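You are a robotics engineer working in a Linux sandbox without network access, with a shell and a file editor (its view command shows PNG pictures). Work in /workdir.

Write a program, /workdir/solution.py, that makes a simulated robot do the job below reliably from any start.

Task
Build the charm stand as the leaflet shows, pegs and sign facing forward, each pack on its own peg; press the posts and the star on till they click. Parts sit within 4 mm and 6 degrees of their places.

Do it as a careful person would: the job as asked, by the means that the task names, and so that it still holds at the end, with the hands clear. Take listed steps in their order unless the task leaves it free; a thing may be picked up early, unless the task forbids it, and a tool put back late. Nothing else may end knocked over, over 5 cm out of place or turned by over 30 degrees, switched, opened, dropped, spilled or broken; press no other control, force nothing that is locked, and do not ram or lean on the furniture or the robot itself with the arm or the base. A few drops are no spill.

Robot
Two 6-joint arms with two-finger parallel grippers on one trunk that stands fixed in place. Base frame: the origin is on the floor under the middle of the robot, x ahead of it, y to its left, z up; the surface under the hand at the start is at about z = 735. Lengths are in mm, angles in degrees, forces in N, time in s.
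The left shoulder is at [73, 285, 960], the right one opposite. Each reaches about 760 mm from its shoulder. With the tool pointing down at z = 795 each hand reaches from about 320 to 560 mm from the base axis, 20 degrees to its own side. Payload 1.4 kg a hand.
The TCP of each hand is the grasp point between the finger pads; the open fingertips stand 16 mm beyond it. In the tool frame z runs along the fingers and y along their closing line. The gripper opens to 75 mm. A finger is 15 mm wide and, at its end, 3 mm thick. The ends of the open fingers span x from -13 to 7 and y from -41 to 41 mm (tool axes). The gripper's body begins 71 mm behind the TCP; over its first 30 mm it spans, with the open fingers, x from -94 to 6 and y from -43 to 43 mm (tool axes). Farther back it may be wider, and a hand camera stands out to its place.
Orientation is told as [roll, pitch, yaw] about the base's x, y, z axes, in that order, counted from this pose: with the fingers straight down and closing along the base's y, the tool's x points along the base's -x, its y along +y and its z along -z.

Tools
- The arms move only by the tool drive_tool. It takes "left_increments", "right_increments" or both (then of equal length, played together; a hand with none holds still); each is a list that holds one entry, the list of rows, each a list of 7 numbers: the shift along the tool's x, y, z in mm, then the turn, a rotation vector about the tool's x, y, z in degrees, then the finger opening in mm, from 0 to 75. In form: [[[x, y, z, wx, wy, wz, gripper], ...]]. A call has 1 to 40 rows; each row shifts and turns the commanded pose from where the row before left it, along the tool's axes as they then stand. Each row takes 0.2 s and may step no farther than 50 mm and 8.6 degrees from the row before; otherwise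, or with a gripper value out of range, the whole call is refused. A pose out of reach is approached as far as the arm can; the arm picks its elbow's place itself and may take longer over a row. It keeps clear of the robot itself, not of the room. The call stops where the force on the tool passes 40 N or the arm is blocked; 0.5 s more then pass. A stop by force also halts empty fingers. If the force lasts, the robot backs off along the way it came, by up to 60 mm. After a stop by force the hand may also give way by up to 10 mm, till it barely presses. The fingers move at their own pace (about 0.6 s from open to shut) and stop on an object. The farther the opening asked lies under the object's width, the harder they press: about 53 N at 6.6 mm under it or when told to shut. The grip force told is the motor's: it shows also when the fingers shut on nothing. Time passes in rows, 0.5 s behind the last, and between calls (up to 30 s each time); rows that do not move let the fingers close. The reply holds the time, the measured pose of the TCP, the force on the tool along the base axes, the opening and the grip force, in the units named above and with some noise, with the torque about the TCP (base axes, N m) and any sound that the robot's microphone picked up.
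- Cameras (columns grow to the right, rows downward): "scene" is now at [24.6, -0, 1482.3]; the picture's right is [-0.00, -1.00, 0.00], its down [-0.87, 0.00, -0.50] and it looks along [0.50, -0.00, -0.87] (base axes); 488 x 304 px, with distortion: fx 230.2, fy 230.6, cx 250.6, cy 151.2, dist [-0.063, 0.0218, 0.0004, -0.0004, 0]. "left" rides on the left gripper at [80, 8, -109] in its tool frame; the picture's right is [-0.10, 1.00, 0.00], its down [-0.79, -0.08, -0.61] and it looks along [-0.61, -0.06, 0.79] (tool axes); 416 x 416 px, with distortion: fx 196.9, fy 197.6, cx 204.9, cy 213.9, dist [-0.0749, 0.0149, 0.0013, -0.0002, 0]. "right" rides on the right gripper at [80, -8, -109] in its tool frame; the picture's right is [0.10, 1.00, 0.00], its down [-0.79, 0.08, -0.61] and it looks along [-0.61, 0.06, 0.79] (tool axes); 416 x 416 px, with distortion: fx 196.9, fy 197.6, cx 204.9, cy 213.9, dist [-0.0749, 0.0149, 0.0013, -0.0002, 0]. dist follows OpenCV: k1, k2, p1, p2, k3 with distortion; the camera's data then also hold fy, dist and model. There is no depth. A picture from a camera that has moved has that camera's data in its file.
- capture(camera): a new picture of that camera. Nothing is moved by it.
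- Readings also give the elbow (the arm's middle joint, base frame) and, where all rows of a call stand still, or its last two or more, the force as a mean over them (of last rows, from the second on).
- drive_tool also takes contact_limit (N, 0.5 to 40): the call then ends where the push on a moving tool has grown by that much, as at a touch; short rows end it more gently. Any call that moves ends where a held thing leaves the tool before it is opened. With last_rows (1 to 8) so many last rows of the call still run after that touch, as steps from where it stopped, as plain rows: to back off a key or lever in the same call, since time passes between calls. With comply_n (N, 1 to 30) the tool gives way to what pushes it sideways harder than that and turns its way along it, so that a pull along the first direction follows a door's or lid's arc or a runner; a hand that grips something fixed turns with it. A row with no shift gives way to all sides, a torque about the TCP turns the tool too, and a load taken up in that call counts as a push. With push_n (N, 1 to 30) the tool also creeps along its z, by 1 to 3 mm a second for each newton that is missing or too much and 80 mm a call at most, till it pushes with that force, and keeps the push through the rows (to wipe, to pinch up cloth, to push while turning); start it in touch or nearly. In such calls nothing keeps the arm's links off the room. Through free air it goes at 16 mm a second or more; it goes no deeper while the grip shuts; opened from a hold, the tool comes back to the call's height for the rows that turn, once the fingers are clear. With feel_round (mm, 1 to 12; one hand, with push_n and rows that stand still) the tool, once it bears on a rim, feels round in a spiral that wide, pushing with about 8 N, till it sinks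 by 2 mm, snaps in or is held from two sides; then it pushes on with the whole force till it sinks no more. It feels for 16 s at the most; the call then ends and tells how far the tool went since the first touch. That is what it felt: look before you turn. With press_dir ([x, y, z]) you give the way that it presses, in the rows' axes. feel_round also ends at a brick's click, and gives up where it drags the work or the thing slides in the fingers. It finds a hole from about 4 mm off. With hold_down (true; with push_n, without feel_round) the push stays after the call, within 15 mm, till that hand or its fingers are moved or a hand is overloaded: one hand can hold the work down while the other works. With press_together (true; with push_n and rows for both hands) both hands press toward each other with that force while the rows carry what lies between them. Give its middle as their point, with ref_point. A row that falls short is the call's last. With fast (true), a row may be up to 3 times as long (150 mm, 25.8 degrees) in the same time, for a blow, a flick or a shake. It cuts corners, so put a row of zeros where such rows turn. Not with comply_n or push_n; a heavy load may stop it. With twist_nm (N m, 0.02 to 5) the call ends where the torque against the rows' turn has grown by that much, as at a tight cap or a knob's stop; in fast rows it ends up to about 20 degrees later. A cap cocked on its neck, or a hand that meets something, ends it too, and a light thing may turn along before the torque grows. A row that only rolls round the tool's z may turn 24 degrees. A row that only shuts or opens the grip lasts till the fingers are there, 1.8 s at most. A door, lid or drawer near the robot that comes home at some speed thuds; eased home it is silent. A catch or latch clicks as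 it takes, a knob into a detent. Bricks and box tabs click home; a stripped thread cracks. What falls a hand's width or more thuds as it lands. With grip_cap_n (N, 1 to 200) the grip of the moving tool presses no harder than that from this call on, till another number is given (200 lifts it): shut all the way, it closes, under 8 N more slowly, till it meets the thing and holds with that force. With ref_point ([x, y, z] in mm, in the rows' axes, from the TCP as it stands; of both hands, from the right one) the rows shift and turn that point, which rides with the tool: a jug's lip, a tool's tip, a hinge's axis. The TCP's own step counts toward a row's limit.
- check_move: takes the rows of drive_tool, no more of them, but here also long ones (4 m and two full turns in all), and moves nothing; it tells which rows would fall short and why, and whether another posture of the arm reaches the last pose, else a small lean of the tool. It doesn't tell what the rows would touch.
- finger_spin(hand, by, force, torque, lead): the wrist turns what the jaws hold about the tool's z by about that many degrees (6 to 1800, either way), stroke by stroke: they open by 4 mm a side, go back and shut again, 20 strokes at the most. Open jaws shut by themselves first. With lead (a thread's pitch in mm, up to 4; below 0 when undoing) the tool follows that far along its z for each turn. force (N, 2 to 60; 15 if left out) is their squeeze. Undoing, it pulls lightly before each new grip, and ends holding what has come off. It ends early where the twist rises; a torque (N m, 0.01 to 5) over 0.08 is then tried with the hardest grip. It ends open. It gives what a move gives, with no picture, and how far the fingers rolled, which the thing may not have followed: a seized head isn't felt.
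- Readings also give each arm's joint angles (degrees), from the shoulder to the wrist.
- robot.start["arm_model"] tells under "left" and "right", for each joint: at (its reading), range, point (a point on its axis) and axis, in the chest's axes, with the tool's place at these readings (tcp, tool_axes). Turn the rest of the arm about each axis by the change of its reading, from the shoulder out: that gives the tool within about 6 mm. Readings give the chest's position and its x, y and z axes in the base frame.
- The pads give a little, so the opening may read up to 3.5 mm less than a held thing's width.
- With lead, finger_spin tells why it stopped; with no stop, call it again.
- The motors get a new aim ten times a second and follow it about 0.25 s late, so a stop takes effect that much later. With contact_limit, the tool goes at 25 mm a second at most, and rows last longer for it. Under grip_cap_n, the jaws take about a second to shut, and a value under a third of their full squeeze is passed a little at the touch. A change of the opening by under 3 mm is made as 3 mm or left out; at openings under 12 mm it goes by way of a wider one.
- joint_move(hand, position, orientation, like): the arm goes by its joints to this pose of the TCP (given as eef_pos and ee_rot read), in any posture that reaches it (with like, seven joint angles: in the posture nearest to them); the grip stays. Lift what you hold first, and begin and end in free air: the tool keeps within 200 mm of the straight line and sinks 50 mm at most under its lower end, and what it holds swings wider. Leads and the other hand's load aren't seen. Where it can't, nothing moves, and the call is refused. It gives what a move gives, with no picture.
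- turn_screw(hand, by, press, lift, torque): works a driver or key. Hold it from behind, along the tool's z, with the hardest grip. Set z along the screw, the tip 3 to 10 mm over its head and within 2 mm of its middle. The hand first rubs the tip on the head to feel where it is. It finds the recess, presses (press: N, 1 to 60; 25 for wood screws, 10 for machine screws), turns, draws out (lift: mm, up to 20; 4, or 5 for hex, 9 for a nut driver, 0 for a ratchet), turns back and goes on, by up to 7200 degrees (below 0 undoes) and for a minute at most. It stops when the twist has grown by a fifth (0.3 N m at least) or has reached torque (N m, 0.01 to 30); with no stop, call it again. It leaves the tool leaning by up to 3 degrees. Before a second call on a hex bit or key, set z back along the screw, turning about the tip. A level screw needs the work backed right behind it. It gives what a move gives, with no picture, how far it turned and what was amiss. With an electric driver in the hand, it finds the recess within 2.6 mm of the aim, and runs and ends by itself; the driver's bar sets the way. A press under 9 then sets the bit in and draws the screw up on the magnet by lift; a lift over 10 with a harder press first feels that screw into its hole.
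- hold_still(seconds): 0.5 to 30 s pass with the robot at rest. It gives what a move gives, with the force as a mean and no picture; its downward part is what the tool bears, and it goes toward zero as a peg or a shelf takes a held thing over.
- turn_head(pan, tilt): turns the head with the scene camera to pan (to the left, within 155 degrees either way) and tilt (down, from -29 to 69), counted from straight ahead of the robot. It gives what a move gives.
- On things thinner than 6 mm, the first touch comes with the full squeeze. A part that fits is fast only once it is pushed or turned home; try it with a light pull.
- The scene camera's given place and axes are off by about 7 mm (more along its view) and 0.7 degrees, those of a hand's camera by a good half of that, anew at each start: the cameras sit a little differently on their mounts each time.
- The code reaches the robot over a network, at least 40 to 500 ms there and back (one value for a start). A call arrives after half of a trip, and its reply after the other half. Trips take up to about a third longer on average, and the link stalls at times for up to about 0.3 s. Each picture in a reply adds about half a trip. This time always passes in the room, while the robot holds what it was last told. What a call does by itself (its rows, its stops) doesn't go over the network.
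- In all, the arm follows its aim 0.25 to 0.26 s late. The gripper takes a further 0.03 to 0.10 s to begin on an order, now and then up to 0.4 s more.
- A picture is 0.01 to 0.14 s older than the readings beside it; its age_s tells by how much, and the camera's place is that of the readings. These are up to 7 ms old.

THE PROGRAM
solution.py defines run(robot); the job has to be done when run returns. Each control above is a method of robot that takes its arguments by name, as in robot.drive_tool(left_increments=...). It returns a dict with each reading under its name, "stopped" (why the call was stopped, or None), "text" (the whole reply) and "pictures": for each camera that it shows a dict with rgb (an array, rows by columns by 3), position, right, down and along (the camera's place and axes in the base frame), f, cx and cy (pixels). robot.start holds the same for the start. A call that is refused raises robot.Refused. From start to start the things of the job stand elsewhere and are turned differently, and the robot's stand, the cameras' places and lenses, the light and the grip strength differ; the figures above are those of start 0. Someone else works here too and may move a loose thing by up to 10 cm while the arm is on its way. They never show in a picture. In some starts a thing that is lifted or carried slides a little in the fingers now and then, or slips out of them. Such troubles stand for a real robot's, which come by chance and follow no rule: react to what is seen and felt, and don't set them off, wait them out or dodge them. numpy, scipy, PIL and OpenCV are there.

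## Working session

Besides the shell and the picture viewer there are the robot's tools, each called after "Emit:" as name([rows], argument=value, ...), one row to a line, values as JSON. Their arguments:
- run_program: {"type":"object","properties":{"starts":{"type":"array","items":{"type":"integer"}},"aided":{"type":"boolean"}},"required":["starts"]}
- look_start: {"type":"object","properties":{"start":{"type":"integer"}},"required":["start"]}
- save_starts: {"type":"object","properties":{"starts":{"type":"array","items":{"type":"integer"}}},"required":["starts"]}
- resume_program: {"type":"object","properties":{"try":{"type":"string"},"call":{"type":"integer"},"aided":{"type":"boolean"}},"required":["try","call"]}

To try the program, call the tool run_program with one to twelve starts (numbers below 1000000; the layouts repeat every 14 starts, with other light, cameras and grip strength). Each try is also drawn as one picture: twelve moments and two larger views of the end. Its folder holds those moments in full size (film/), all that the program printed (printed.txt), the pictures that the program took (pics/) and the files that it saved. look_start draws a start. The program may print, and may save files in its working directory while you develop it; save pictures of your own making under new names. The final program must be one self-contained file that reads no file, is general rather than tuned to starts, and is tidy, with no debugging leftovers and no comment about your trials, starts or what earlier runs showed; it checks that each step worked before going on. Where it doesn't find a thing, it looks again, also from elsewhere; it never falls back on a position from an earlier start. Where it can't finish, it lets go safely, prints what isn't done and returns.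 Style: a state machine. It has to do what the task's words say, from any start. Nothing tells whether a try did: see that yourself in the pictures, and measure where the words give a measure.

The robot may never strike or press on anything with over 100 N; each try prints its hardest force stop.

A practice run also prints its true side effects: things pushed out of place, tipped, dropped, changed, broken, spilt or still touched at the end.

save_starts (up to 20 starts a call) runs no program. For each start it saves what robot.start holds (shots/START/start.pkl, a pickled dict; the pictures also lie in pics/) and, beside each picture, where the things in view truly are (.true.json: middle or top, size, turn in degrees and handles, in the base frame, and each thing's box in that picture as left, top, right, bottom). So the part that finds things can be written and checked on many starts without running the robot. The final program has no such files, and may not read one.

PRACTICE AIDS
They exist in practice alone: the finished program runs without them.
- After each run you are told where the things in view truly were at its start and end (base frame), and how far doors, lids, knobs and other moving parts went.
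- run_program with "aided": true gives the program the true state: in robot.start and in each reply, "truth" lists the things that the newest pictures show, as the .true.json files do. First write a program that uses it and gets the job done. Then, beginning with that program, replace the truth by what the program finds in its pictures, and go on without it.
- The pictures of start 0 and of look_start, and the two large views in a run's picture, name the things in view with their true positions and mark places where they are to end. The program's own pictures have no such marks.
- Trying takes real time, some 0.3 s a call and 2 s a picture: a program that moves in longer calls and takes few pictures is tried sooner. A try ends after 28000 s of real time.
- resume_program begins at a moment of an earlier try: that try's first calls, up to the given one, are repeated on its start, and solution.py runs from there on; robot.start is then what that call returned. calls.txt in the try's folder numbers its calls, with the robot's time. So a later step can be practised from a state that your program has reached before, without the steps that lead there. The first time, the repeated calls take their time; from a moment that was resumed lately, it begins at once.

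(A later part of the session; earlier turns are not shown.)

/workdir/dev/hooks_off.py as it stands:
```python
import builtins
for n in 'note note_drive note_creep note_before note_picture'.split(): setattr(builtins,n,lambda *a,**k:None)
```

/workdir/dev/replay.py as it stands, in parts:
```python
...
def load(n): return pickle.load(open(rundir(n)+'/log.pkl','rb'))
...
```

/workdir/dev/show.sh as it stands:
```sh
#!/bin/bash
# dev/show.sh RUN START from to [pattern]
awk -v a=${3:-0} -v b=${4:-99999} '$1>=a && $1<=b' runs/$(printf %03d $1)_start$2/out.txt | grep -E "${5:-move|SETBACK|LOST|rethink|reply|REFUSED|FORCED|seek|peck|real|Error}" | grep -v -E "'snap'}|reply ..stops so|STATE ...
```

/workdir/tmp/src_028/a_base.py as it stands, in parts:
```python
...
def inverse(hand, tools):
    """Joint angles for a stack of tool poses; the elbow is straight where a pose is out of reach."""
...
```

Emit:
run_program(starts=[44,47,52,54], aided=true)

```text
start 44: the program ran to its end; ended at 1360 s after 693 calls; force stops 0; side effects: none; picture: runs/028_start44/film.png
truly, at the start (base frame, mm): peg rail middle [352.0, 306.0, 742.0], turned -106.0 degrees; red bear pack middle [497.0, -172.0, 768.0], turned -92.0 degrees; yellow bear pack middle [319.0, -210.0, 768.0], turned -96.0 degrees; blue bear pack middle [578.0, -352.0, 768.0], turned -125.0 degrees; peg rail middle [497.0, 296.0, 742.0], turned -93.0 degrees; pink heart pack middle [460.0, -192.0, 768.0], turned -92.0 degrees; purple heart pack middle [353.0, -316.0, 768.0], turned -103.0 degrees; green heart pack middle [500.0, -246.0, 768.0], turned -87.0 degrees; header sign middle [577.0, 267.0, 757.0], turned -84.0 degrees; square post middle [509.0, -109.0, 782.0], turned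 -90.0 degrees; square post middle [440.0, -307.0, 782.0], turned -86.0 degrees; square post middle [551.0, -278.0, 782.0], turned -83.0 degrees; square post middle [618.0, -271.0, 782.0], turned -80.0 degrees; star topper middle [547.0, -156.0, 754.0], turned -115.0 degrees; stand foot middle [433.0, 0.0, 751.0], turned -90.0 degrees; leaflet middle [738.0, -1.0, 868.0], turned -86.0 degrees
truly, at the end (base frame, mm): peg rail middle [434.0, 0.0, 826.0], turned -90.0 degrees; red bear pack middle [425.0, 66.0, 802.0], turned -90.0 degrees; yellow bear pack middle [424.0, 0.0, 802.0], turned -90.0 degrees; blue bear pack middle [425.0, -66.0, 802.0], turned -90.0 degrees; peg rail middle [434.0, 0.0, 906.0], turned -90.0 degrees; pink heart pack middle [422.0, 66.0, 882.0], turned -90.0 degrees; purple heart pack middle [424.0, 0.0, 882.0], turned -90.0 degrees; green heart pack middle [424.0, -66.0, 882.0], turned -90.0 degrees; header sign middle [455.0, 0.0, 935.0], turned -90.0 degrees; square post middle [455.0, 112.0, 800.0], turned 0.0 degrees; square post middle [455.0, -112.0, 800.0], turned 0.0 degrees; square post middle [455.0, 112.0, 880.0], turned 0.0 degrees; square post middle [455.0, -112.0, 880.0], turned 0.0 degrees; star topper middle [455.0, 0.0, 969.0], turned -89.0 degrees; paint middle [268.0, -799.0, 762.0], turned -90.0 degrees
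Setback: the right arm was stopped: stopped in row 10 (right hand): the held thing left the tool; the commanded pose is now the measured one.
The stand is built.

start 47: the program ran to its end; ended at 1250 s after 665 calls; force stops 0; side effects: none; picture: runs/028_start47/film.png
truly, at the start (base frame, mm): peg rail middle [366.0, 259.0, 742.0], turned -119.0 degrees; red bear pack middle [488.0, -265.0, 768.0], turned -110.0 degrees; yellow bear pack middle [336.0, -195.0, 768.0], turned -75.0 degrees; blue bear pack middle [570.0, -293.0, 768.0], turned -118.0 degrees; peg rail middle [546.0, 230.0, 742.0], turned -93.0 degrees; pink heart pack middle [374.0, -336.0, 768.0], turned -129.0 degrees; purple heart pack middle [530.0, -379.0, 768.0], turned -86.0 degrees; green heart pack middle [443.0, -392.0, 768.0], turned -84.0 degrees; header sign middle [644.0, 207.0, 757.0], turned -93.0 degrees; square post middle [710.0, -192.0, 782.0], turned -102.0 degrees; square post middle [621.0, -282.0, 782.0], turned -52.0 degrees; square post middle [731.0, -277.0, 782.0], turned -99.0 degrees; square post middle [577.0, -401.0, 782.0], turned -63.0 degrees; star topper middle [583.0, -190.0, 754.0], turned -108.0 degrees; stand foot middle [483.0, -50.0, 751.0], turned -90.0 degrees
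truly, at the end (base frame, mm): peg rail middle [484.0, -50.0, 826.0], turned -90.0 degrees; red bear pack middle [473.0, 16.0, 802.0], turned -90.0 degrees; yellow bear pack middle [475.0, -50.0, 802.0], turned -90.0 degrees; blue bear pack middle [474.0, -116.0, 802.0], turned -90.0 degrees; peg rail middle [484.0, -50.0, 906.0], turned -90.0 degrees; pink heart pack middle [474.0, 16.0, 882.0], turned -90.0 degrees; purple heart pack middle [475.0, -50.0, 882.0], turned -90.0 degrees; green heart pack middle [473.0, -116.0, 882.0], turned -89.0 degrees; header sign middle [505.0, -50.0, 935.0], turned -90.0 degrees; square post middle [505.0, 62.0, 880.0], turned 0.0 degrees; square post middle [505.0, -162.0, 800.0], turned 0.0 degrees; square post middle [505.0, -162.0, 880.0], turned 0.0 degrees; square post middle [505.0, 62.0, 800.0], turned -90.0 degrees; star topper middle [505.0, -50.0, 969.0], turned -91.0 degrees; paint middle [318.0, -849.0, 762.0], turned -90.0 degrees
The stand is built.

start 52: the program ran to its end; ended at 1046 s after 579 calls; force stops 0; side effects: none; picture: runs/028_start52/film.png
truly, at the start (base frame, mm): peg rail middle [327.0, 189.0, 742.0], turned -90.0 degrees; red bear pack middle [438.0, -353.0, 768.0], turned -82.0 degrees; yellow bear pack middle [275.0, -198.0, 768.0], turned -55.0 degrees; blue bear pack middle [459.0, -474.0, 768.0], turned -83.0 degrees; peg rail middle [483.0, 201.0, 742.0], turned -87.0 degrees; pink heart pack middle [330.0, -403.0, 768.0], turned -80.0 degrees; purple heart pack middle [378.0, -332.0, 768.0], turned -76.0 degrees; green heart pack middle [322.0, -488.0, 768.0], turned -64.0 degrees; header sign middle [598.0, 110.0, 757.0], turned -94.0 degrees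; square post middle [542.0, -295.0, 782.0], turned -84.0 degrees; square post middle [524.0, -252.0, 782.0], turned -114.0 degrees; square post middle [537.0, -434.0, 782.0], turned -94.0 degrees; square post middle [628.0, -465.0, 782.0], turned -120.0 degrees; star topper middle [548.0, -116.0, 754.0], turned -92.0 degrees; stand foot middle [433.0, -100.0, 751.0], turned -90.0 degrees
truly, at the end (base frame, mm): peg rail middle [434.0, -100.0, 826.0], turned -90.0 degrees; red bear pack middle [425.0, -34.0, 802.0], turned -90.0 degrees; yellow bear pack middle [425.0, -100.0, 802.0], turned -90.0 degrees; blue bear pack middle [425.0, -166.0, 802.0], turned -90.0 degrees; peg rail middle [434.0, -100.0, 906.0], turned -90.0 degrees; pink heart pack middle [423.0, -34.0, 882.0], turned -90.0 degrees; purple heart pack middle [423.0, -100.0, 882.0], turned -90.0 degrees; green heart pack middle [424.0, -166.0, 882.0], turned -89.0 degrees; header sign middle [455.0, -100.0, 935.0], turned -90.0 degrees; square post middle [455.0, -212.0, 800.0], turned -90.0 degrees; square post middle [455.0, 12.0, 880.0], turned 180.0 degrees; square post middle [455.0, 12.0, 800.0], turned 89.0 degrees; square post middle [455.0, -212.0, 880.0], turned -1.0 degrees; star topper middle [455.0, -100.0, 969.0], turned -91.0 degrees
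The stand is built.

start 54: the program ran to its end; ended at 1107 s after 664 calls; force stops 0; side effects: none; picture: runs/028_start54/film.png
truly, at the start (base frame, mm): peg rail middle [397.0, 228.0, 742.0], turned -85.0 degrees; red bear pack middle [455.0, -310.0, 768.0], turned -69.0 degrees; yellow bear pack middle [333.0, -213.0, 768.0], turned -55.0 degrees; peg rail middle [526.0, 213.0, 742.0], turned -89.0 degrees; pink heart pack middle [311.0, -352.0, 768.0], turned -58.0 degrees; purple heart pack middle [469.0, -412.0, 768.0], turned -83.0 degrees; green heart pack middle [299.0, -480.0, 768.0], turned -74.0 degrees; header sign middle [654.0, 190.0, 757.0], turned -60.0 degrees; square post middle [541.0, -244.0, 782.0], turned -98.0 degrees; square post middle [552.0, -291.0, 782.0], turned -112.0 degrees; square post middle [550.0, -403.0, 782.0], turned -120.0 degrees; square post middle [621.0, -462.0, 782.0], turned -95.0 degrees; star topper middle [557.0, -85.0, 754.0], turned -104.0 degrees; stand foot middle [433.0, -100.0, 751.0], turned -90.0 degrees
truly, at the end (base frame, mm): peg rail middle [435.0, -100.0, 826.0], turned -90.0 degrees; red bear pack middle [424.0, -34.0, 802.0], turned -90.0 degrees; yellow bear pack middle [425.0, -100.0, 802.0], turned -90.0 degrees; blue bear pack middle [424.0, -166.0, 802.0], turned -90.0 degrees; peg rail middle [435.0, -100.0, 906.0], turned -90.0 degrees; pink heart pack middle [424.0, -34.0, 882.0], turned -89.0 degrees; purple heart pack middle [424.0, -100.0, 882.0], turned -89.0 degrees; green heart pack middle [425.0, -166.0, 882.0], turned -90.0 degrees; header sign middle [455.0, -100.0, 935.0], turned -90.0 degrees; square post middle [456.0, -212.0, 880.0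], turned -90.0 degrees; square post middle [455.0, 12.0, 880.0], turned -91.0 degrees; square post middle [455.0, 12.0, 800.0], turned 0.0 degrees; square post middle [456.0, -212.0, 800.0], turned 0.0 degrees; star topper middle [455.0, -100.0, 969.0], turned -90.0 degrees
Setback: the right arm was stopped: a pose was out of its reach.
The stand is built.
```

```bash
cd /workdir; for s in 44 47 52 54; do echo "== $s"; W=170 dev/show.sh 28 $s 0 9999 "SETBACK|LOST|inspect|rethink|REFUSED|peck [1-9]|started|jump (post|star|sign|rail|.* pack)|reply" | head -50; done
```

```text
== 44
74 jump post [0 2.5 -0 ] [0 0 29.3] 0.66 0.70
77 peck 1 -4.01 0.60 [0 1 10]
95 jump post [-0.9 -2.7 0 ] [-0 0 -28.3] 0.69 0.83
138 LOST rail
143 inspect rail ([436.5 358.1 742.1] [0 -0 1]) 1.00 (0.92 1.00 1.00)
145 inspect rail ([436.8 358 741.8] [0 -0 1]) 2.00 (0.92 1.00 1.00) (0.90 1.00 1.00)
170 started [-0.2 -0.2 23.9 0 -0.2 23.5]
281 reply {'stopped': 'stopped in row 10 (R hand): the held thing L the tool; ', 'heard': 'thud'}
281 SETBACK the R arm was stopped: stopped in row 10 (R hand): the held thing L the tool; 
281 LOST red pack
287 inspect red pack ([325 -96.3 765.5] [-0 -0 1]) 1.00 (0.83 0.93 1.00)
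289 inspect red pack ([323.4 -96.8 767.6] [-0 0 1]) 2.00 (0.84 0.93 1.00) (0.91 0.92 1.00)
321 LOST post
325 inspect post ([540 -285.8 781.5] [0 0 1]) 1.00 (0.83 1.00 1.00)
327 inspect post ([540.2 -285.7 781.2] [-0 -0 1]) 2.00 (0.83 1.00 1.00) (0.88 1.00 1.00)
328 jump green pack [1.2 0.7 0 ] [-0 -0 0.1] 0.68 0.78
368 jump post [1.8 0.8 0.1] [-0 0 1.2] 0.80 0.84
466 jump rail [0.1 -0.3 -1.5] [-0.4 -0.5 -0.1] 0.77 0.80
468 peck 1 -4.91 -0.70 [0.8 -0.4 22.5 0.8 -0.4 23.6]
470 started [2.3 -0.5 22.6 2.7 -0.5 23.6]
622 peck 1 -3.67 0.40 [1.3 -0.9 11 0.6 -0.8 9.7]
624 started [0.3 -0.3 10.5 -0.2 -0.3 9.5]
661 jump star [-0.1 2.4 -2.3] [-0.1 0.2 0.1] 0.47 0.71
== 47
12 jump blue pack [-7.5 3.8 -0.1] [0 0 4.6] 0.64 0.67
19 jump rail [0.1 -10.2 -0.1] [-0 0 -0] 0.67 0.73
21 jump rail [1.6 9.2 0.3] [0 -0 0] 0.68 0.70
169 started [0.1 0.2 23.5 0.8 0.2 23.9]
369 jump green pack [-5 1.2 -0 ] [0 0 -11.3] 0.53 0.61
371 jump rail [-20.1 6 -0.4] [-0 0.1 -0.4] 0.24 0.59
371 LOST sign
372 jump rail [18.2 -5.2 0 ] [-0 -0 0.5] 0.43 0.71
374 LOST blue pack
376 inspect sign ([642.9 209.8 757.1] [0 0 1]) 1.00 (0.96 0.78 1.00)
378 inspect sign ([642.8 209.7 756.9] [-0 -0 1]) 2.00 (0.96 0.78 1.00) (0.95 0.73 1.00)
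381 inspect blue pack ([489 -117.5 784.3] [-0 -0 1]) 0.67 (0.75 1.00 0.81)
383 inspect blue pack ([475.7 -115.2 801.7] [0 -0 1]) 1.88 (0.81 0.91 0.96) (0.87 0.73 0.92)
388 jump purple pack [-1.8 1.2 -0 ] [0 0 -6.6] 0.67 0.69
395 jump green pack [2.3 0.2 -0 ] [-0 -0 7.4] 0.61 0.64
442 started [0.5 -0.6 23.8 0.1 -0.6 23.1]
593 started [-0.3 -0.5 9.1 -0.1 -0.5 9 ]
604 LOST purple pack
609 inspect purple pack ([475.6 -49.1 881.7] [-0.1 -0 1 ]) 0.98 (0.82 0.89 0.98)
611 inspect purple pack ([475.1 -49.3 882 ] [-0 -0 1]) 1.75 (0.82 0.89 0.98) (0.76 0.84 0.90)
== 52
10 jump purple pack [-2.5 -0.5 -0 ] [0 0 -8.7] 0.47 0.64
10 jump star [2.5 -1.8 0 ] [-0 -0 -21.1] 0.66 0.80
19 jump rail [-1.1 -12 -0.2] [-0 0 -0.9] 0.72 0.79
57 LOST post
61 inspect post ([622.5 -463.2 781.8] [0 0 1]) 1.00 (0.86 1.00 1.00)
63 inspect post ([624.7 -463.2 780.8] [0 0 1]) 2.00 (0.86 1.00 1.00) (0.88 1.00 1.00)
67 jump rail [0.2 9.5 0.2] [0 0 0.4] 0.71 0.76
136 started [0.5 -0.1 24.6 0.5 -0.1 23.3]
293 LOST post
297 inspect post ([625.4 -463.2 780.9] [-0 0 1]) 1.00 (0.91 1.00 1.00)
299 inspect post ([624.9 -463.4 781.3] [-0 -0 1]) 2.00 (0.91 1.00 1.00) (0.87 1.00 1.00)
407 peck 1 -6.55 0.40 [0.2 -0.4 21.5 0.6 -0.4 21.4]
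409 started [-0.2 0.2 21 0.3 0.2 20.3]
522 started [0 -0.4 9.5 0.9 -0.3 8.8]
== 54
10 jump purple pack [2.2 1 -0 ] [0 0 8.5] 0.63 0.65
21 jump purple pack [-0.3 -0.3 -0.1] [0 0 -3.6] 0.72 0.77
23 jump post [0.1 -0.8 -0 ] [-0 -0 19.8] 0.69 0.81
28 jump post [-0.2 4 0 ] [0 -0 -1.4] 0.57 0.62
65 jump post [1.5 -1.7 -0 ] [-0 0 29] 0.56 0.91
142 started [0.1 0 24.4 0.4 0 21.8]
151 jump blue pack [4.4 0.7 -0 ] [-0 -0 12.5] 0.63 0.82
215 jump blue pack [-3.5 1.9 -0 ] [-0 0 -11.7] 0.61 0.94
299 peck 1 -4.40 0.10 [-0.2 0.8 9.6]
368 reply {'heard': 'pop'}
398 started [-0.2 0 21.7 -0 0 21.2]
581 peck 1 -3.74 0.10 [0.2 0.3 11.5 0.3 0.3 9 ]
583 started [0.3 0.4 11.5 -0.4 0.4 9.2]
593 SETBACK the R arm was stopped: a pose was out of its reach
611 jump star [0.6 9.4 1.3] [1.5 -0.4 -0.2] 0.70 0.78
611 rethink star star1@0 <R w8 at[464 -115 981] p28 y90 c0.8>
```

View /workdir/runs/028_start44/film.png

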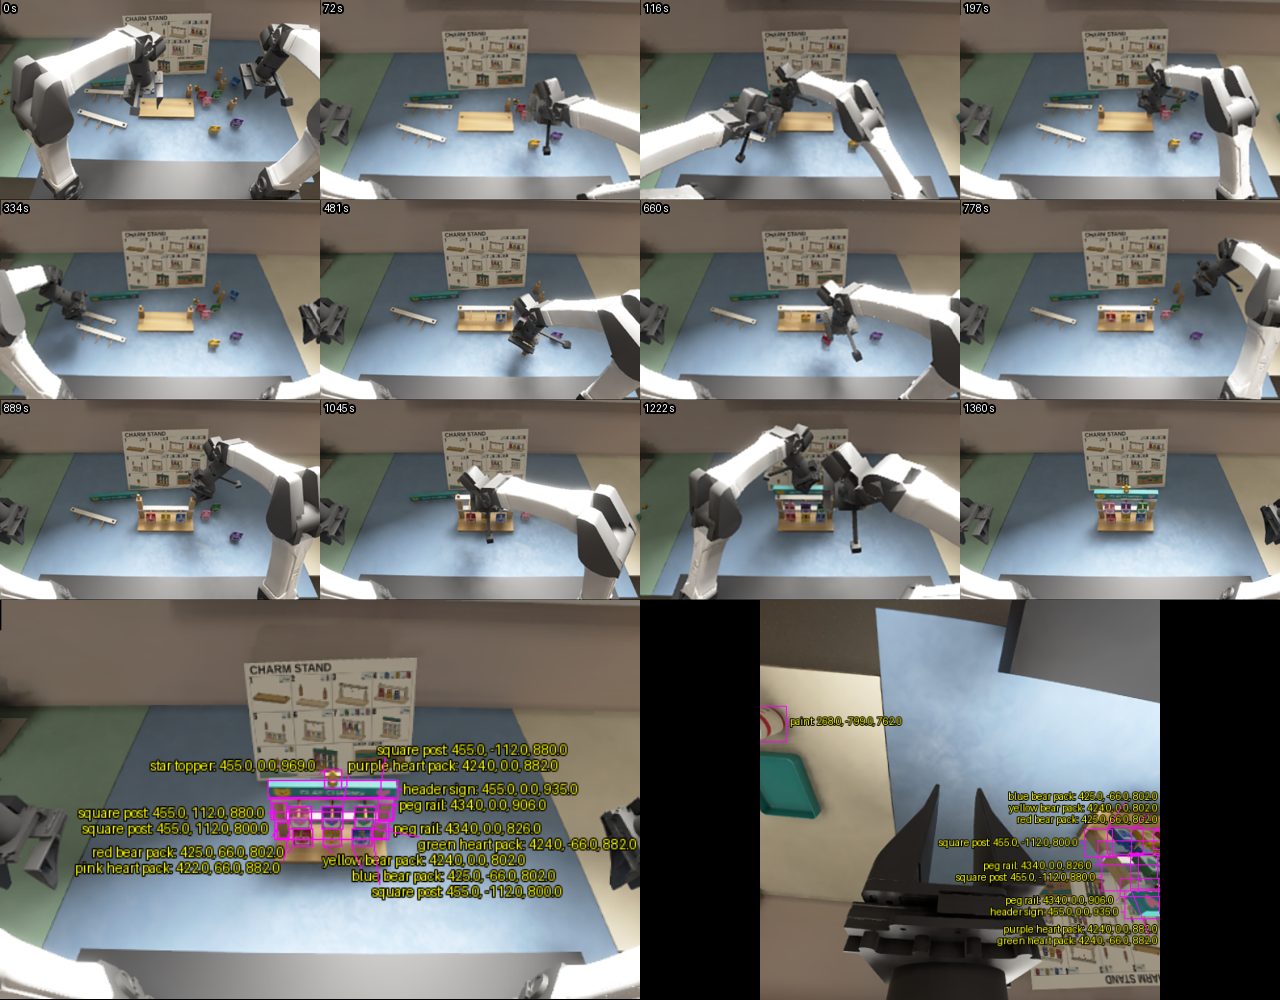

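```bash
cd /workdir && W=190 dev/show.sh 28 54 335 400 "." | grep -v " run " | head -90; echo; W=250 dev/show.sh 28 54 586 614 "." | head -60
```

```text
335 sink 1.94 [465.1 -213.5] -3.10
336 sink -0.00 [465.1 -213.8] -3.10
336 peck 0 -4.00 -0.10 [0.5 0 10 ]
336 STATE press_on
336 sink 8.00 [465.1 -213.8] -5.10
337 sink 4.71 [465.3 -214 ] -4.80
338 sink 1.22 [465.2 -214 ] -4.70
339 sink 0.29 [465.2 -214.1] -2.40
339 sink 5.29 [465.2 -214.1] -1.40
340 sink 4.92 [465.1 -213.9] 3.60
341 press 8 [464.6 -214.3 833.9] 8.00
342 press 12 [464.3 -214 833.1] 12.70
343 press 16 [463.4 -214.4 831.8] 11.90
344 relax [464.6 -219.4 879.8] 3.70
345 relax [464.7 -219.5 880 ] 0.70
345 STATE let_go
347 STATE check
348 pic R *foot:84/89/75
348 STATE choose
349 pic scene *foot:81/97/94
349 STATE plan
349 move rail rail1@0 <L w22 at[555 251 755] p37 y-88 c1.0> <L w22 at[464 -63 918] p37 y-89 c1.3>
349 STATE reach
352 pic L *foot:94/100/12 *rail:94/100/100
354 pic L *foot:80/99/37 *rail:94/100/98
354 STATE grasp
357 closed 20.80
358 STATE carry
360 pic L *foot:80/99/51 *rail:85/97/70
362 pic L *foot:89/92/33 *rail:85/98/70
362 STATE fit_on
368 reply {'heard': 'pop'}
371 pic L *foot:90/99/32 *rail:85/96/70
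371 line_up [0.2 -0.3 -0.8 1 -0.3 -0.5] [-0.1 -0.3 0.2]
382 pic L *foot:90/99/32 *rail:85/96/70
382 line_up [0.4 -0.5 -1.3 1 -0.5 -2.1] [0.2 0.1 0.2]
395 pic L *foot:90/99/33 *rail:85/97/70
395 line_up [-0.3 -1 0 -0.2 -1 1 ] [-0.3 -0 0 ]
395 sink 7.51 [463.8 -102.7] -3.00
396 sink 0.57 [463.7 -103.3] -3.10
397 sink -1.72 [463.9 -102.9] -2.70
397 peck 0 -5.72 0.30 [-0.3 -1.2 22.1 0.1 -1.2 22.5]
397 STATE slide_on
398 pic L *foot:90/99/31 *rail:85/96/70
398 started [-0.2 0 21.7 -0 0 21.2]
398 sink 20.50 [463.8 -101.9] -4.20
399 sink 15.37 [464.1 -101.6] -3.40
400 sink 10.31 [463.9 -101.8] -4.70

586 sink 0.60 [463.9 -101.2] -2.30
587 sink -0.22 [464.4 -101 ] -2.20
587 slid [0.7 0.1 1.5 0.4 0.1 0.1] 2.30
587 STATE let_go
589 STATE check
590 pic L *foot:92/99/23 *sign:89/93/57 pink:88/28/31!
590 sits sign 1.00 [-0.3 0.2 0.6] [-0.1 -0.3 -0 ]
590 sits sign 1.00 [-0.3 0.2 0.6] [-0.1 -0.3 -0 ]
590 STATE choose
591 pic scene *foot:78/97/71 star:58/3/34!
591 STATE plan
591 move star star1@0 <R w8 at[565 -92 767] p30 y76 c0.3> <R w8 at[464 -107 981] p29 y90 c1.5>
591 STATE reach
593 SETBACK the R arm was stopped: a pose was out of its reach
593 STATE recover
593 STATE choose
594 pic scene *foot:77/97/80 star:62/4/34!
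594 STATE plan
594 move star star1@0 <R w8 at[565 -92 767] p30 y76 c0.5> <R w8 at[464 -107 981] p29 y90 c1.5>
594 STATE reach
596 pic R *foot:88/97/20 *star:83/99/100
598 pic R *foot:88/99/17 *star:81/99/100
598 STATE grasp
598 run 67.95 [-16.4 10.5 2.6] [0.5 1.3 2.6] -0.10
599 run 9.74 [-0.2 2.5 1 ] [0.2 0 -0.7] 0.40
601 run -8.29 [11.7 -10.3 -3 ] [-0 0 -2.5] 10.00
602 run 0.99 [3.9 -2.4 -0.6] [-0.6 -0.6 -0.5] 0.00
603 run 4.10 [2 -0.6 -0.1] [-0.4 -0.6 -0.1] -0.60
605 run 5.24 [1.8 0 0.2] [-0.3 -1 0 ] -0.40
607 run 0.86 [-0.6 0.2 0 ] [-0.3 -0.9 0.1] 0.90
608 closed 7.30
609 STATE carry
611 jump star [0.6 9.4 1.3] [1.5 -0.4 -0.2] 0.70 0.78
611 pic R *foot:88/55/38 *star:78/77/44
611 rethink star star1@0 <R w8 at[464 -115 981] p28 y90 c0.8>
611 STATE carry
613 pic R *foot:88/55/37 *star:80/72/43
```

```bash
cd /workdir && W=220 dev/show.sh 28 47 355 390 "." | grep -v " run " | head -70; W=220 dev/show.sh 28 47 596 615 "." | grep -v " run " | head -40
```

```text
355 sink 0.16 [507 -159.6] -4.60
355 sink 5.16 [507 -159.6] -3.60
356 sink 4.96 [506.8 -159.4] -1.10
357 sink 4.69 [506.9 -159.4] 0.10
358 press 8 [506.4 -161.4 832.9] 4.00
359 press 12 [506.1 -162.1 831.9] 12.10
360 press 16 [505.1 -162.6 830.1] 15.50
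361 relax [506.5 -164.7 876 ] -1.80
362 relax [506.6 -164.4 876.7] 0.20
362 STATE let_go
364 STATE check
365 pic R *foot:87/93/57
365 STATE choose
366 pic scene *foot:80/99/95 blue:68/26/96!
366 STATE plan
366 move rail None <L w22 at[565 204 755] p29 y-93 c0.8> <L w22 at[380 199 755] p29 y-109 c0.0>
366 STATE reach
369 jump green pack [-5 1.2 -0 ] [0 0 -11.3] 0.53 0.61
369 pic L *foot:78/91/86 *rail:94/98/82 blue:51/0/56! purp:82/26/68!
371 jump foot [-15 28.4 -0.8] [0.1 0.1 -3 ] 0.37 0.64
371 jump rail [-20.1 6 -0.4] [-0 0.1 -0.4] 0.24 0.59
371 pic L *foot:64/91/32 sign:53/0/60! *rail:58/94/68 purp:26/0/100! star:5/0/100!
371 seek sign (0.55 0.92 0.41) [610.1 245.4 735 ]/-1
371 LOST sign
371 STATE choose
372 jump foot [15.2 -26.2 0 ] [-0 -0 2.6] 0.46 0.81
372 jump rail [18.2 -5.2 0 ] [-0 -0 0.5] 0.43 0.71
372 pic scene *foot:81/75/98 blue:68/24/96!
372 STATE search
374 pic scene *foot:82/99/96 blue:68/26/96!
374 seek blue pack None None
374 LOST blue pack
376 pic L foot:95/50/18
376 inspect sign ([642.9 209.8 757.1] [0 0 1]) 1.00 (0.96 0.78 1.00)
378 pic L foot:95/99/51
378 inspect sign ([642.8 209.7 756.9] [-0 -0 1]) 2.00 (0.96 0.78 1.00) (0.95 0.73 1.00)
381 pic R foot:91/86/68
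381 inspect blue pack ([489 -117.5 784.3] [-0 -0 1]) 0.67 (0.75 1.00 0.81)
383 pic R foot:95/81/58
383 inspect blue pack ([475.7 -115.2 801.7] [0 -0 1]) 1.88 (0.81 0.91 0.96) (0.87 0.73 0.92)
383 sits blue pack 1.41 [-0.3 -0.4 -1.2] [-0.1 -0.5 -0.2]
383 STATE plan
383 move rail None <L w22 at[565 204 755] p29 y-93 c0.7> <L w22 at[380 199 755] p29 y-109 c0.0>
383 STATE reach
386 pic L *foot:77/97/85 *rail:95/98/83 blue:63/0/55!
388 jump purple pack [-1.8 1.2 -0 ] [0 0 -6.6] 0.67 0.69
388 pic L *foot:80/100/48 *rail:93/99/71
388 STATE grasp
596 sink 0.99 [505.7 -48.4] -4.70
597 sink -0.30 [505.9 -48.3] -2.80
597 slid [0.1 -0.5 0.7 0.3 -0.5 0.7] 1.70
597 STATE let_go
599 STATE check
600 pic L *foot:80/50/24 *sign:96/98/89
600 sits sign 0.54 [0.1 -0.2 0.4] [0 -0 -0.1]
600 sits sign 0.54 [0.1 -0.2 0.4] [0 -0 -0.1]
600 STATE choose
601 pic scene *foot:81/99/25 blue:69/3/53!
601 STATE plan
601 move star star1@0 <R w8 at[584 -193 766] p44 y74 c0.5> <R w8 at[505 -55 981] p45 y90 c3.4>
601 STATE reach
604 pic R *foot:82/93/83 red:47/10/35! purp:55/11/66! *star:82/99/100
604 seek purple pack None None
604 LOST purple pack
604 STATE choose
605 pic scene *foot:78/99/87 blue:72/17/86!
605 STATE search
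607 pic scene *foot:78/99/87 blue:72/17/86!
609 pic R foot:94/99/65
609 inspect purple pack ([475.6 -49.1 881.7] [-0.1 -0 1 ]) 0.98 (0.82 0.89 0.98)
611 pic R foot:97/90/48
611 inspect purple pack ([475.1 -49.3 882 ] [-0 -0 1]) 1.75 (0.82 0.89 0.98) (0.76 0.84 0.90)
611 sits purple pack 1.21 [-2.2 -0.1 -1 ] [-0.3 2.7 -0.5]
611 STATE plan
611 move star star1@0 <R w8 at[584 -193 766] p44 y74 c0.5> <R w8 at[506 -55 980] p45 y90 c3.4>
611 STATE reach
613 pic R *foot:88/91/88 *star:80/99/100
615 pic R *foot:84/100/56 *star:78/99/100
615 STATE grasp
```

```bash
cd /workdir && grep -n -E "mend|press |snap|pop" runs/028_start54/out.txt | cut -c1-120 | tail -40; sed -n '590,602p' runs/028_start54/calls.txt | cut -c1-600; cat dev/short.py; cat dev/notes_hook.py
```

```text
70:55 119    press 8 [462.7  10.6 753.8] 6.70
71:56 120    press 12 [462.2  10.1 753.2] 13.90
72:57 121    reply {'heard': 'snap'}
73:57 121    press 16 [461.8   9.  751.3] 16.80
121:92 172    press 8 [ 464.1 -213.1  753.9] 8.00
122:93 173    press 12 [ 463.6 -213.4  753.4] 8.80
123:94 174    press 16 [ 463.1 -213.7  752.5] 14.80
124:95 176    reply {'heard': 'snap'}
125:95 176    press 20 [ 462.4 -214.8  751. ] 19.00
362:303 504    press 8 [463.8   9.4 834.2] 8.50
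363:304 505    press 12 [462.8   8.7 833. ] 10.30
364:305 507    reply {'heard': 'snap'}
365:305 507    press 16 [461.7   7.6 831.3] 15.00
409:341 562    press 8 [ 464.6 -214.3  833.9] 8.00
410:342 564    press 12 [ 464.3 -214.   833.1] 12.70
411:343 565    reply {'heard': 'snap'}
412:343 565    press 16 [ 463.4 -214.4  831.8] 11.90
438:368 613    reply {'heard': 'pop'}
440:369 614    reply {'heard': 'snap'}
784:652 1079    press 8 [ 464.8 -102.1  949.2] 3.50
785:653 1080    press 12 [ 464.5 -102.7  948.1] 10.40
786:654 1082    reply {'heard': 'snap'}
787:654 1082    press 16 [ 463.3 -103.5  946.3] 15.00
590 973.0 s capture
591 974.8 s capture
592 982.2 s drive_tool
593 991.3 s drive_tool
594 991.5 s capture
595 998.5 s drive_tool
596 998.7 s capture
597 1003.4 s drive_tool
598 1003.5 s capture
599 1007.8 s drive_tool
600 1008.9 s drive_tool
601 1009.8 s joint_move
602 1011.5 s drive_tool
import sys,glob,pickle,re;sys.path.insert(0,'/workdir/dev')
from replay import *
from collections import Counter
keys=Counter()
for d in sorted(glob.glob('/workdir/runs/0[12]*_start*')):
    try: L=pickle.load(open(d+'/log.pkl','rb'))
    except Exception as x: continue
    n=0
    for e in L:
        if e['kind']=='drive' and 'reply' in e:
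            for k in e['reply']: keys[re.sub(r'\d+','N',k).replace('left','H').replace('right','H')]+=1
            for k,v in e['reply'].items():
                if 'out of reach' in k and n<3:
                    n+=1; print(d[14:],e['call'],e['joints'].round(0),inverse(e['hand'],e['command'])[0].round(0),v[:130])
for k,v in keys.items(): print(v,k)


# ---- dev hooks
import sys as _sys, time as _time, pickle as _pickle, traceback as _tb
_N = {'calls': 0, 'log': [], 'out': None, 't0': 0, 'time': 0, 'truth': None}
np.set_printoptions(precision=1, suppress=True, linewidth=200)


class _Robot:
    def __init__(s, r):
        s._r = r; s.start = r.start; s.Refused = r.Refused

    def __getattr__(s, k):
        f = getattr(s._r, k)
        def g(**kw):
            if _N['calls'] > 1250 or _time.process_time() - _N['c0'] > 900: raise RuntimeError('too long')
            t = _N['time']; o = f(**kw); _N['calls'] += 1; _N['asked'] = (k, kw)
            if k == 'joint_move' and o['time'] - t > 2.5 + _time.process_time() - _N.get('cpu', 0): note('SLOWJUMP', o['time'] - t, o['text'][:200])
            _N['cpu'] = _time.process_time(); _N['time'] = o.get('time', _N['time']); _N['truth'] = o.get('truth'); _N['last'] = o
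            return o
        return g


def _fmt(a):
    if type(a).__name__ == 'Access':
        t = a.at @ a.grip.tool
        r = Rotation.from_matrix(t[:3, :3] @ FINGERS_DOWN[:3, :3].T).as_euler('xyz', degrees=True)
        return '<%s w%g at%s pitch%d yaw%d open%d back%s c%.1f>' % (a.hand, a.grip.width, t[:3, 3].round(), -r[1], r[2], a.opening, a.back.round(), a.cost)
    if isinstance(a, np.ndarray) and a.shape == (4, 4):
        return '%s/%.0f' % (a[:3, 3], yaw_of(a))
    if isinstance(a, (float, np.floating)):
        return '%.2f' % a
    if type(a) is tuple:
        return '(' + ' '.join(map(_fmt, a)) + ')'
    if type(a).__name__ == 'Seat':
        return '%s%d@%d' % (a.kind, a.tier, a.y)
    return str(a)


def note(*a):
    if _N['out']:
        print('%d %.0f' % (_N['calls'], _N['time']), *map(_fmt, a), file=_N['out'], flush=True)


def start_notes(robot):
    _N.update(calls=0, log=[], out=open('out.txt', 'w'), t0=_time.time(), c0=_time.process_time())
    return _Robot(robot)


def end_notes():
    note('real', _time.time() - _N['t0'], 'cpu', _time.process_time() - _N['c0'])
    if _sys.exc_info()[0]: note(_tb.format_exc())
    _pickle.dump(_N['log'], open('log.pkl', 'wb'))


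def note_drive(arm, reply):
    if not _N['out']: return
    extra = {k: v for k, v in reply.items() if not k.startswith(('left', 'right', 'chest', 'head')) and k not in ('text', 'time', 'truth', 'pictures', 'arm_model') and not k.startswith(('stopped ', 'stops so')) and v}
    if extra: note('   reply', extra)
    _N['log'].append(dict(kind='drive', call=_N['calls'], hand=arm.hand, command=getattr(arm, 'command', None), joints=arm.joints, asked=_N.get('asked'), reply={k: v for k, v in reply.items() if k not in ('truth', 'pictures')}))


def _snap(job):
    b = job.belief
    return dict(state=b.state.copy(), cov=b.covariance.copy(), joints=dict(b.joints), opening=dict(b.opening), mats=dict(b.mats),
                parts=[(p.kind, p.colour, b.parts.index(p.carrier) if isinstance(p.carrier, Part) else p.carrier, p.local, p.misses, p.seat and tuple(p.seat)) for p in b.parts])


def note_before(job, picture, jumps):
    _N['before'] = _snap(job); _N['jumps'] = {job.parts.index(p): j for p, j in jumps.items()}


def note_picture(job, picture):
    b = job.belief; after = _snap(job); after['cov'] = None
    data = dict(_N['last']['pictures'][picture.camera]); data['rgb'] = cv2.imencode('.png', data['rgb'])[1]
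    _N['log'].append(dict(kind='pic', call=_N['calls'], camera=picture.camera, data=data, before=_N['before'], jumps=_N['jumps'], after=after, truth=_N['truth'],
                          fits=[p.fit and (p.fit.edges, p.fit.colour, p.fit.share) for p in b.parts]))
    note('  pic', picture.camera, ' '.join('%s%s:%d/%d/%d' % ('*' * (job.parts.index(p) in _N['jumps']), str(p)[:4].strip(), p.fit.edges * 100, p.fit.colour * 100, p.fit.share * 100) + '!' * (not convincing(p.fit))
                                          for p in b.known() if p.fit and (job.parts.index(p) in _N['jumps'] or p.kind == 'foot' or not convincing(p.fit) and p.fit.share > .3)))
```

```bash
cd /workdir && W=200 dev/show.sh 28 54 360 396 "." ; python3 - <<'E'
import sys;sys.path.insert(0,'/workdir/dev')
from replay import *
L=load('28:54')
for e in L:
    if e['kind']=='drive' and 591<=e['call']<=603:
        r=e['reply'];print(e['call'],e['hand'],e['asked'][0],'joints',e['joints'],'cmd',inverse(e['hand'],e['command'])[0],'|',[ (k,v) for k,v in r.items() if 'reach' in k], r['text'][:0])
        if e['call']==593: print(r['text']); print(np.array(e['asked'][1]['right_increments'][0]))
E
```

```text
360 pic L *foot:80/99/51 *rail:85/97/70
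362 pic L *foot:89/92/33 *rail:85/98/70
362 STATE fit_on
362 run 14.50 [1.7 -0.5 0 3.6 -0.5 0 ] [-0.2 -0.3 0.5] -1.20
363 run 5.14 [-0.6 -0.4 0 -1.1 -0.4 0 ] [-0.2 -0.3 -0.1] 1.70
364 run -0.24 [2.2 -0.3 0 1.8 -0.3 0 ] [-0.4 -0.5 -0.1] 0.40
366 run 4.61 [-0.3 -0.1 0 -1.2 -0.1 0 ] [-0.1 -0.2 -0.2] -0.50
368 reply {'heard': 'pop'}
368 run -4.36 [0.1 -1 0 -1 -1 0 ] [-0.4 -0.4 -0.3] 0.40
370 run -0.27 [0.6 0.2 0 0 0.2 0 ] [0.1 0.2 -0.1] -1.20
371 pic L *foot:90/99/32 *rail:85/96/70
371 line_up [0.2 -0.3 -0.8 1 -0.3 -0.5] [-0.1 -0.3 0.2]
371 run -0.63 [-0.2 0.3 0 -1 0.3 0 ] [0.1 0.3 -0.2] -1.20
373 run 0.15 [0.9 -0.5 0 0.6 -0.5 0 ] [-0.3 -0.2 -0.1] 0.40
375 run 0.39 [0.5 -0.5 0 0.2 -0.5 0 ] [-0.2 -0.1 -0.1] 0.90
377 run -0.04 [0.6 -0.4 0 0.3 -0.4 0 ] [-0.3 -0.2 -0.1] 0.30
379 run 2.47 [-0.6 0.8 0 -0.8 0.8 0 ] [-0.1 0.1 -0 ] 0.70
381 run -1.76 [0.3 -0 0 0.2 -0 0 ] [-0.3 -0.2 -0 ] 0.10
382 pic L *foot:90/99/32 *rail:85/96/70
382 line_up [0.4 -0.5 -1.3 1 -0.5 -2.1] [0.2 0.1 0.2]
382 run -1.73 [-0.4 0.5 0 -1 0.5 0 ] [-0.2 -0.1 -0.2] 0.10
384 run -1.70 [0 -0.7 0 -0.9 -0.7 0 ] [-0.2 -0.1 -0.2] 0.40
386 run 1.31 [0 -0.4 0 -0.7 -0.4 0 ] [-0.1 -0 -0.2] 0.70
388 run 0.09 [-0.8 -0.2 0 0.2 -0.2 0 ] [0 0.2 0.3] 0.50
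390 run -1.35 [0.2 0.1 0 1.6 0.1 0 ] [0.1 0.1 0.4] 0.60
392 run 3.60 [-0.6 0.5 0 0.8 0.5 0 ] [0.3 0.4 0.4] 0.50
394 run 0.35 [0.5 0 0 -0.1 0 0 ] [0.1 -0.1 -0.2] 0.20
395 pic L *foot:90/99/33 *rail:85/97/70
395 line_up [-0.3 -1 0 -0.2 -1 1 ] [-0.3 -0 0 ]
395 sink 7.51 [463.8 -102.7] -3.00
396 sink 0.57 [463.7 -103.3] -3.10
592 left drive_tool joints [-39.6    2.81 104.39  75.37  90.9  -35.19] cmd [-40.03   2.62 104.61  75.46  91.14 -35.01] | [] 
593 right drive_tool joints [ 36.51 -39.77  72.52  41.21 100.89 -29.18] cmd [ 23.93   1.59  60.75  37.56  77.74 -48.09] | [('right hand out of reach, approached as far as the arm can', "row 15 (row 15: the arm can't take that pose from this posture; short by 9.0 mm and 1.0 degrees)")] 
time: 991.3
left_eef_pos: [225.3, 473.2, 970.4]
left_ee_rot: [-0.7, 2.6, 4.5]
left_wrist_force: [1.0, 1.1, 0.8]
left_ft_torque: [-0.04, 0.0, -0.01]
left_gripper_width: 40.4
left_grip_force: 0.1
left_joint angles: [-39.7, 2.8, 0.0, 104.4, 75.4, 90.9, -35.2]
left_elbow: [84.9, 321.1, 1224.0]
right_eef_pos: [226.2, -242.1, 1429.0]
right_ee_rot: [-122.7, -59.9, 144.2]
right_wrist_force: [0.7, 0.3, 0.0]
right_ft_torque: [-0.01, 0.02, 0.03]
right_gripper_width: 28.5
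right_grip_force: 0.0
right_joint angles: [36.5, -39.8, 0.0, 72.5, 41.2, 100.9, -29.2]
right_elbow: [-60.2, -388.9, 1163.0]
right hand out of reach, approached as far as the arm can: row 15 (row 15: the arm can't take that pose from this posture; short by 9.0 mm and 1.0 degrees)
right joints allow a turn about the tool's z of: [0.0, 0.0]
chest position: [0.1, -0.0, 959.9]
chest axes: [[1.0, 0.0, 0.0], [0.0, 1.0, 0.0], [0.0, 0.0, 1.0]]
head pan, tilt: [-0.1, 55.0]
[[ -4.2   -2.8   -6.8    0.57   0.71  -0.16  28.  ]
 [-19.1   -0.1  -14.5   -0.     0.    -0.    28.  ]
 [-28.2   -0.1  -21.5   -0.    -0.    -0.    28.  ]
 [-26.3   -0.2  -19.9    0.    -0.01  -0.    28.  ]
 [-24.1   -0.2  -18.3    0.    -0.    -0.01  28.  ]
 [-23.2    1.8  -18.1   -0.01  -2.36  -1.53  28.  ]
 [-24.9    4.4  -21.2    0.07  -6.09  -3.8   28.  ]
 [-26.3    2.9  -21.9    0.26  -6.18  -3.65  28.  ]
 [-27.7    1.2  -22.6    0.47  -6.25  -3.47  28.  ]
 [-28.    -0.7  -22.3    0.67  -6.1   -3.18  28.  ]
 [-28.2   -2.7  -22.2    0.87  -5.95  -2.91  28.  ]
 [-28.2   -4.6  -21.8    1.07  -5.78  -2.64  28.  ]
 [-28.    -6.6  -21.5    1.27  -5.61  -2.39  28.  ]
 [-27.8   -8.5  -21.2    1.46  -5.44  -2.17  28.  ]
 [-27.3  -10.3  -20.8    1.66  -5.26  -1.96  28.  ]
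 [-26.8  -12.2  -20.5    1.84  -5.09  -1.76  28.  ]
 [-26.3  -14.   -20.1    2.02  -4.89  -1.59  28.  ]
 [-25.5  -15.7  -19.8    2.19  -4.72  -1.42  28.  ]
 [-24.8  -17.4  -19.4    2.36  -4.52  -1.27  28.  ]
 [-23.8  -19.   -18.9    2.52  -4.32  -1.13  28.  ]
 [-23.   -20.5  -18.6    2.66  -4.12  -1.    28.  ]
 [-21.9  -22.   -18.1    2.81  -3.92  -0.89  28.  ]
 [-15.4  -17.2  -11.5    2.08  -2.83  -0.8   28.  ]
 [ 18.8   20.7   22.6   -2.95   2.48  -0.76  28.  ]
 [ 19.    20.3   22.8   -2.98   2.49  -0.7   28.  ]
 [ 19.1   20.    22.9   -2.98   2.49  -0.63  28.  ]
 [ 19.3   19.6   23.1   -3.     2.5   -0.56  28.  ]
 [ 19.5   19.2   23.2   -3.02   2.49  -0.49  28.  ]
 [ 19.7   18.9   23.4   -3.03   2.5   -0.41  28.  ]
 [ 19.8   18.6   23.5   -3.04   2.5   -0.33  28.  ]
 [ 20.1   18.1   23.6   -3.06   2.49  -0.26  28.  ]
 [ 20.2   17.8   23.7   -3.07   2.48  -0.19  28.  ]
 [ 20.5   17.5   23.8   -3.09   2.48  -0.1   28.  ]
 [ 20.6   17.1   23.9   -3.1    2.47  -0.01  28.  ]
 [ 20.8   16.8   24.    -3.12   2.45   0.06  28.  ]
 [ 21.    16.4   24.1   -3.14   2.43   0.15  28.  ]
 [ 21.3   16.    24.1   -3.15   2.42   0.23  28.  ]
 [ 21.4   15.7   24.2   -3.18   2.39   0.32  28.  ]
 [ 21.6   15.4   24.2   -3.18   2.38   0.41  28.  ]
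 [ 21.7   15.    24.3   -3.21   2.34   0.5   28.  ]]
595 right drive_tool joints [ 18.03  41.89  62.48  44.88  70.48 -50.51] cmd [ 19.94  41.44  65.78  43.5   69.69 -50.82] | [] 
597 right drive_tool joints [ 15.66  53.69  61.71  45.32  66.3  -53.49] cmd [ 17.48  53.31  64.78  43.93  65.23 -53.9 ] | [] 
599 right drive_tool joints [ 18.9   58.88  63.98  38.87  65.61 -53.3 ] cmd [ 21.01  58.89  66.62  36.93  64.58 -52.56] | [] 
600 right drive_tool joints [ 19.31  59.29  63.62  38.82  65.6  -53.11] cmd [ 21.35  59.19  66.2   36.88  64.67 -52.2 ] | [] 
601 right joint_move joints [ 21.23  59.41  66.1   35.79  65.49 -52.62] cmd [ 21.63  60.33  65.79  36.    64.74 -51.9 ] | [] 
602 right drive_tool joints [ 19.6   59.53  64.42  37.51  64.92 -52.09] cmd [ 19.6   59.76  63.98  38.26  64.91 -51.45] | [] 
603 right drive_tool joints [ 19.29  59.48  63.93  38.14  65.08 -51.98] cmd [ 19.19  59.11  63.77  38.81  65.65 -51.52] | [] 
```

```bash
cd /workdir && python3 dev/replay.py 28:47 "[369,371,388,604]" 1.6 2 "(0,0,416,416)"; W=200 dev/show.sh 28 47 367 371 "."; python3 - <<'E'
import sys;sys.path.insert(0,'/workdir/dev')
from replay import *
L=load('28:47')
for e in L:
    if e['kind']=='drive' and 367<=e['call']<=371 or e['kind']=='drive' and 384<=e['call']<=388:
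        r=e['reply'];print(e['call'],e['hand'],e['asked'][0],'joints',e['joints'],'cmd',inverse(e['hand'],e['command'])[0],r['time'],r['left_wrist_force'])
    if e['kind']=='pic' and e['call'] in (369,371,386,388):
        print(e['call'],{k:v for k,v in e['data'].items() if k in('age_s','position')}, e['before']['joints']['left'])
E
```

```text
369 jump green pack [-5 1.2 -0 ] [0 0 -11.3] 0.53 0.61
369 pic L *foot:78/91/86 *rail:94/98/82 blue:51/0/56! purp:82/26/68!
371 jump foot [-15 28.4 -0.8] [0.1 0.1 -3 ] 0.37 0.64
371 jump rail [-20.1 6 -0.4] [-0 0.1 -0.4] 0.24 0.59
371 pic L *foot:64/91/32 sign:53/0/60! *rail:58/94/68 purp:26/0/100! star:5/0/100!
371 seek sign (0.55 0.92 0.41) [610.1 245.4 735 ]/-1
371 LOST sign
371 STATE choose
367 right drive_tool joints [-39.71   1.11 106.01  72.79  91.19 -43.2 ] cmd [-39.59   1.1  105.71  73.27  91.78 -42.38] 553.2 [-0.2, 0.3, 0.3]
368 left drive_tool joints [  0.11  47.08  61.86  74.98  62.21 -85.21] cmd [ -0.17  47.49  61.62  74.5   61.64 -85.98] 557.7 [-3.7, -0.1, 0.2]
369 {'position': array([509.2, 383.3, 936.3]), 'age_s': 0.035} [  0.11  47.08  61.86  74.98  62.21 -85.21]
370 left drive_tool joints [  3.51  75.7   23.59  84.38  59.81 -88.61] cmd [  3.59  73.31  28.65  81.32  59.28 -89.35] 562.0 [2.4, 0.0, -0.5]
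371 {'position': array([583.9, 347.7, 859.8]), 'age_s': 0.028} [  3.51  75.7   23.59  84.38  59.81 -88.61]
384 right drive_tool joints [-39.48   0.8  106.1   72.89  91.29 -42.72] cmd [-39.58   1.09 105.73  73.29  91.71 -42.16] 718.3 [-0.1, -0.8, 0.0]
385 left drive_tool joints [ -0.09  47.48  61.09  75.3   62.21 -85.61] cmd [ -0.07  47.22  61.95  74.4   61.61 -85.95] 722.8 [-4.0, 1.0, -0.4]
386 {'position': array([511.4, 385.1, 936.4]), 'age_s': 0.036} [ -0.09  47.48  61.09  75.3   62.21 -85.61]
387 left drive_tool joints [  3.7   72.48  29.4   80.91  59.99 -88.8 ] cmd [  3.56  72.57  30.24  80.33  59.39 -89.36] 727.0 [-1.1, 0.0, 1.0]
388 {'position': array([583. , 346.2, 862.1]), 'age_s': 0.054} [  3.7   72.48  29.4   80.91  59.99 -88.8 ]
```

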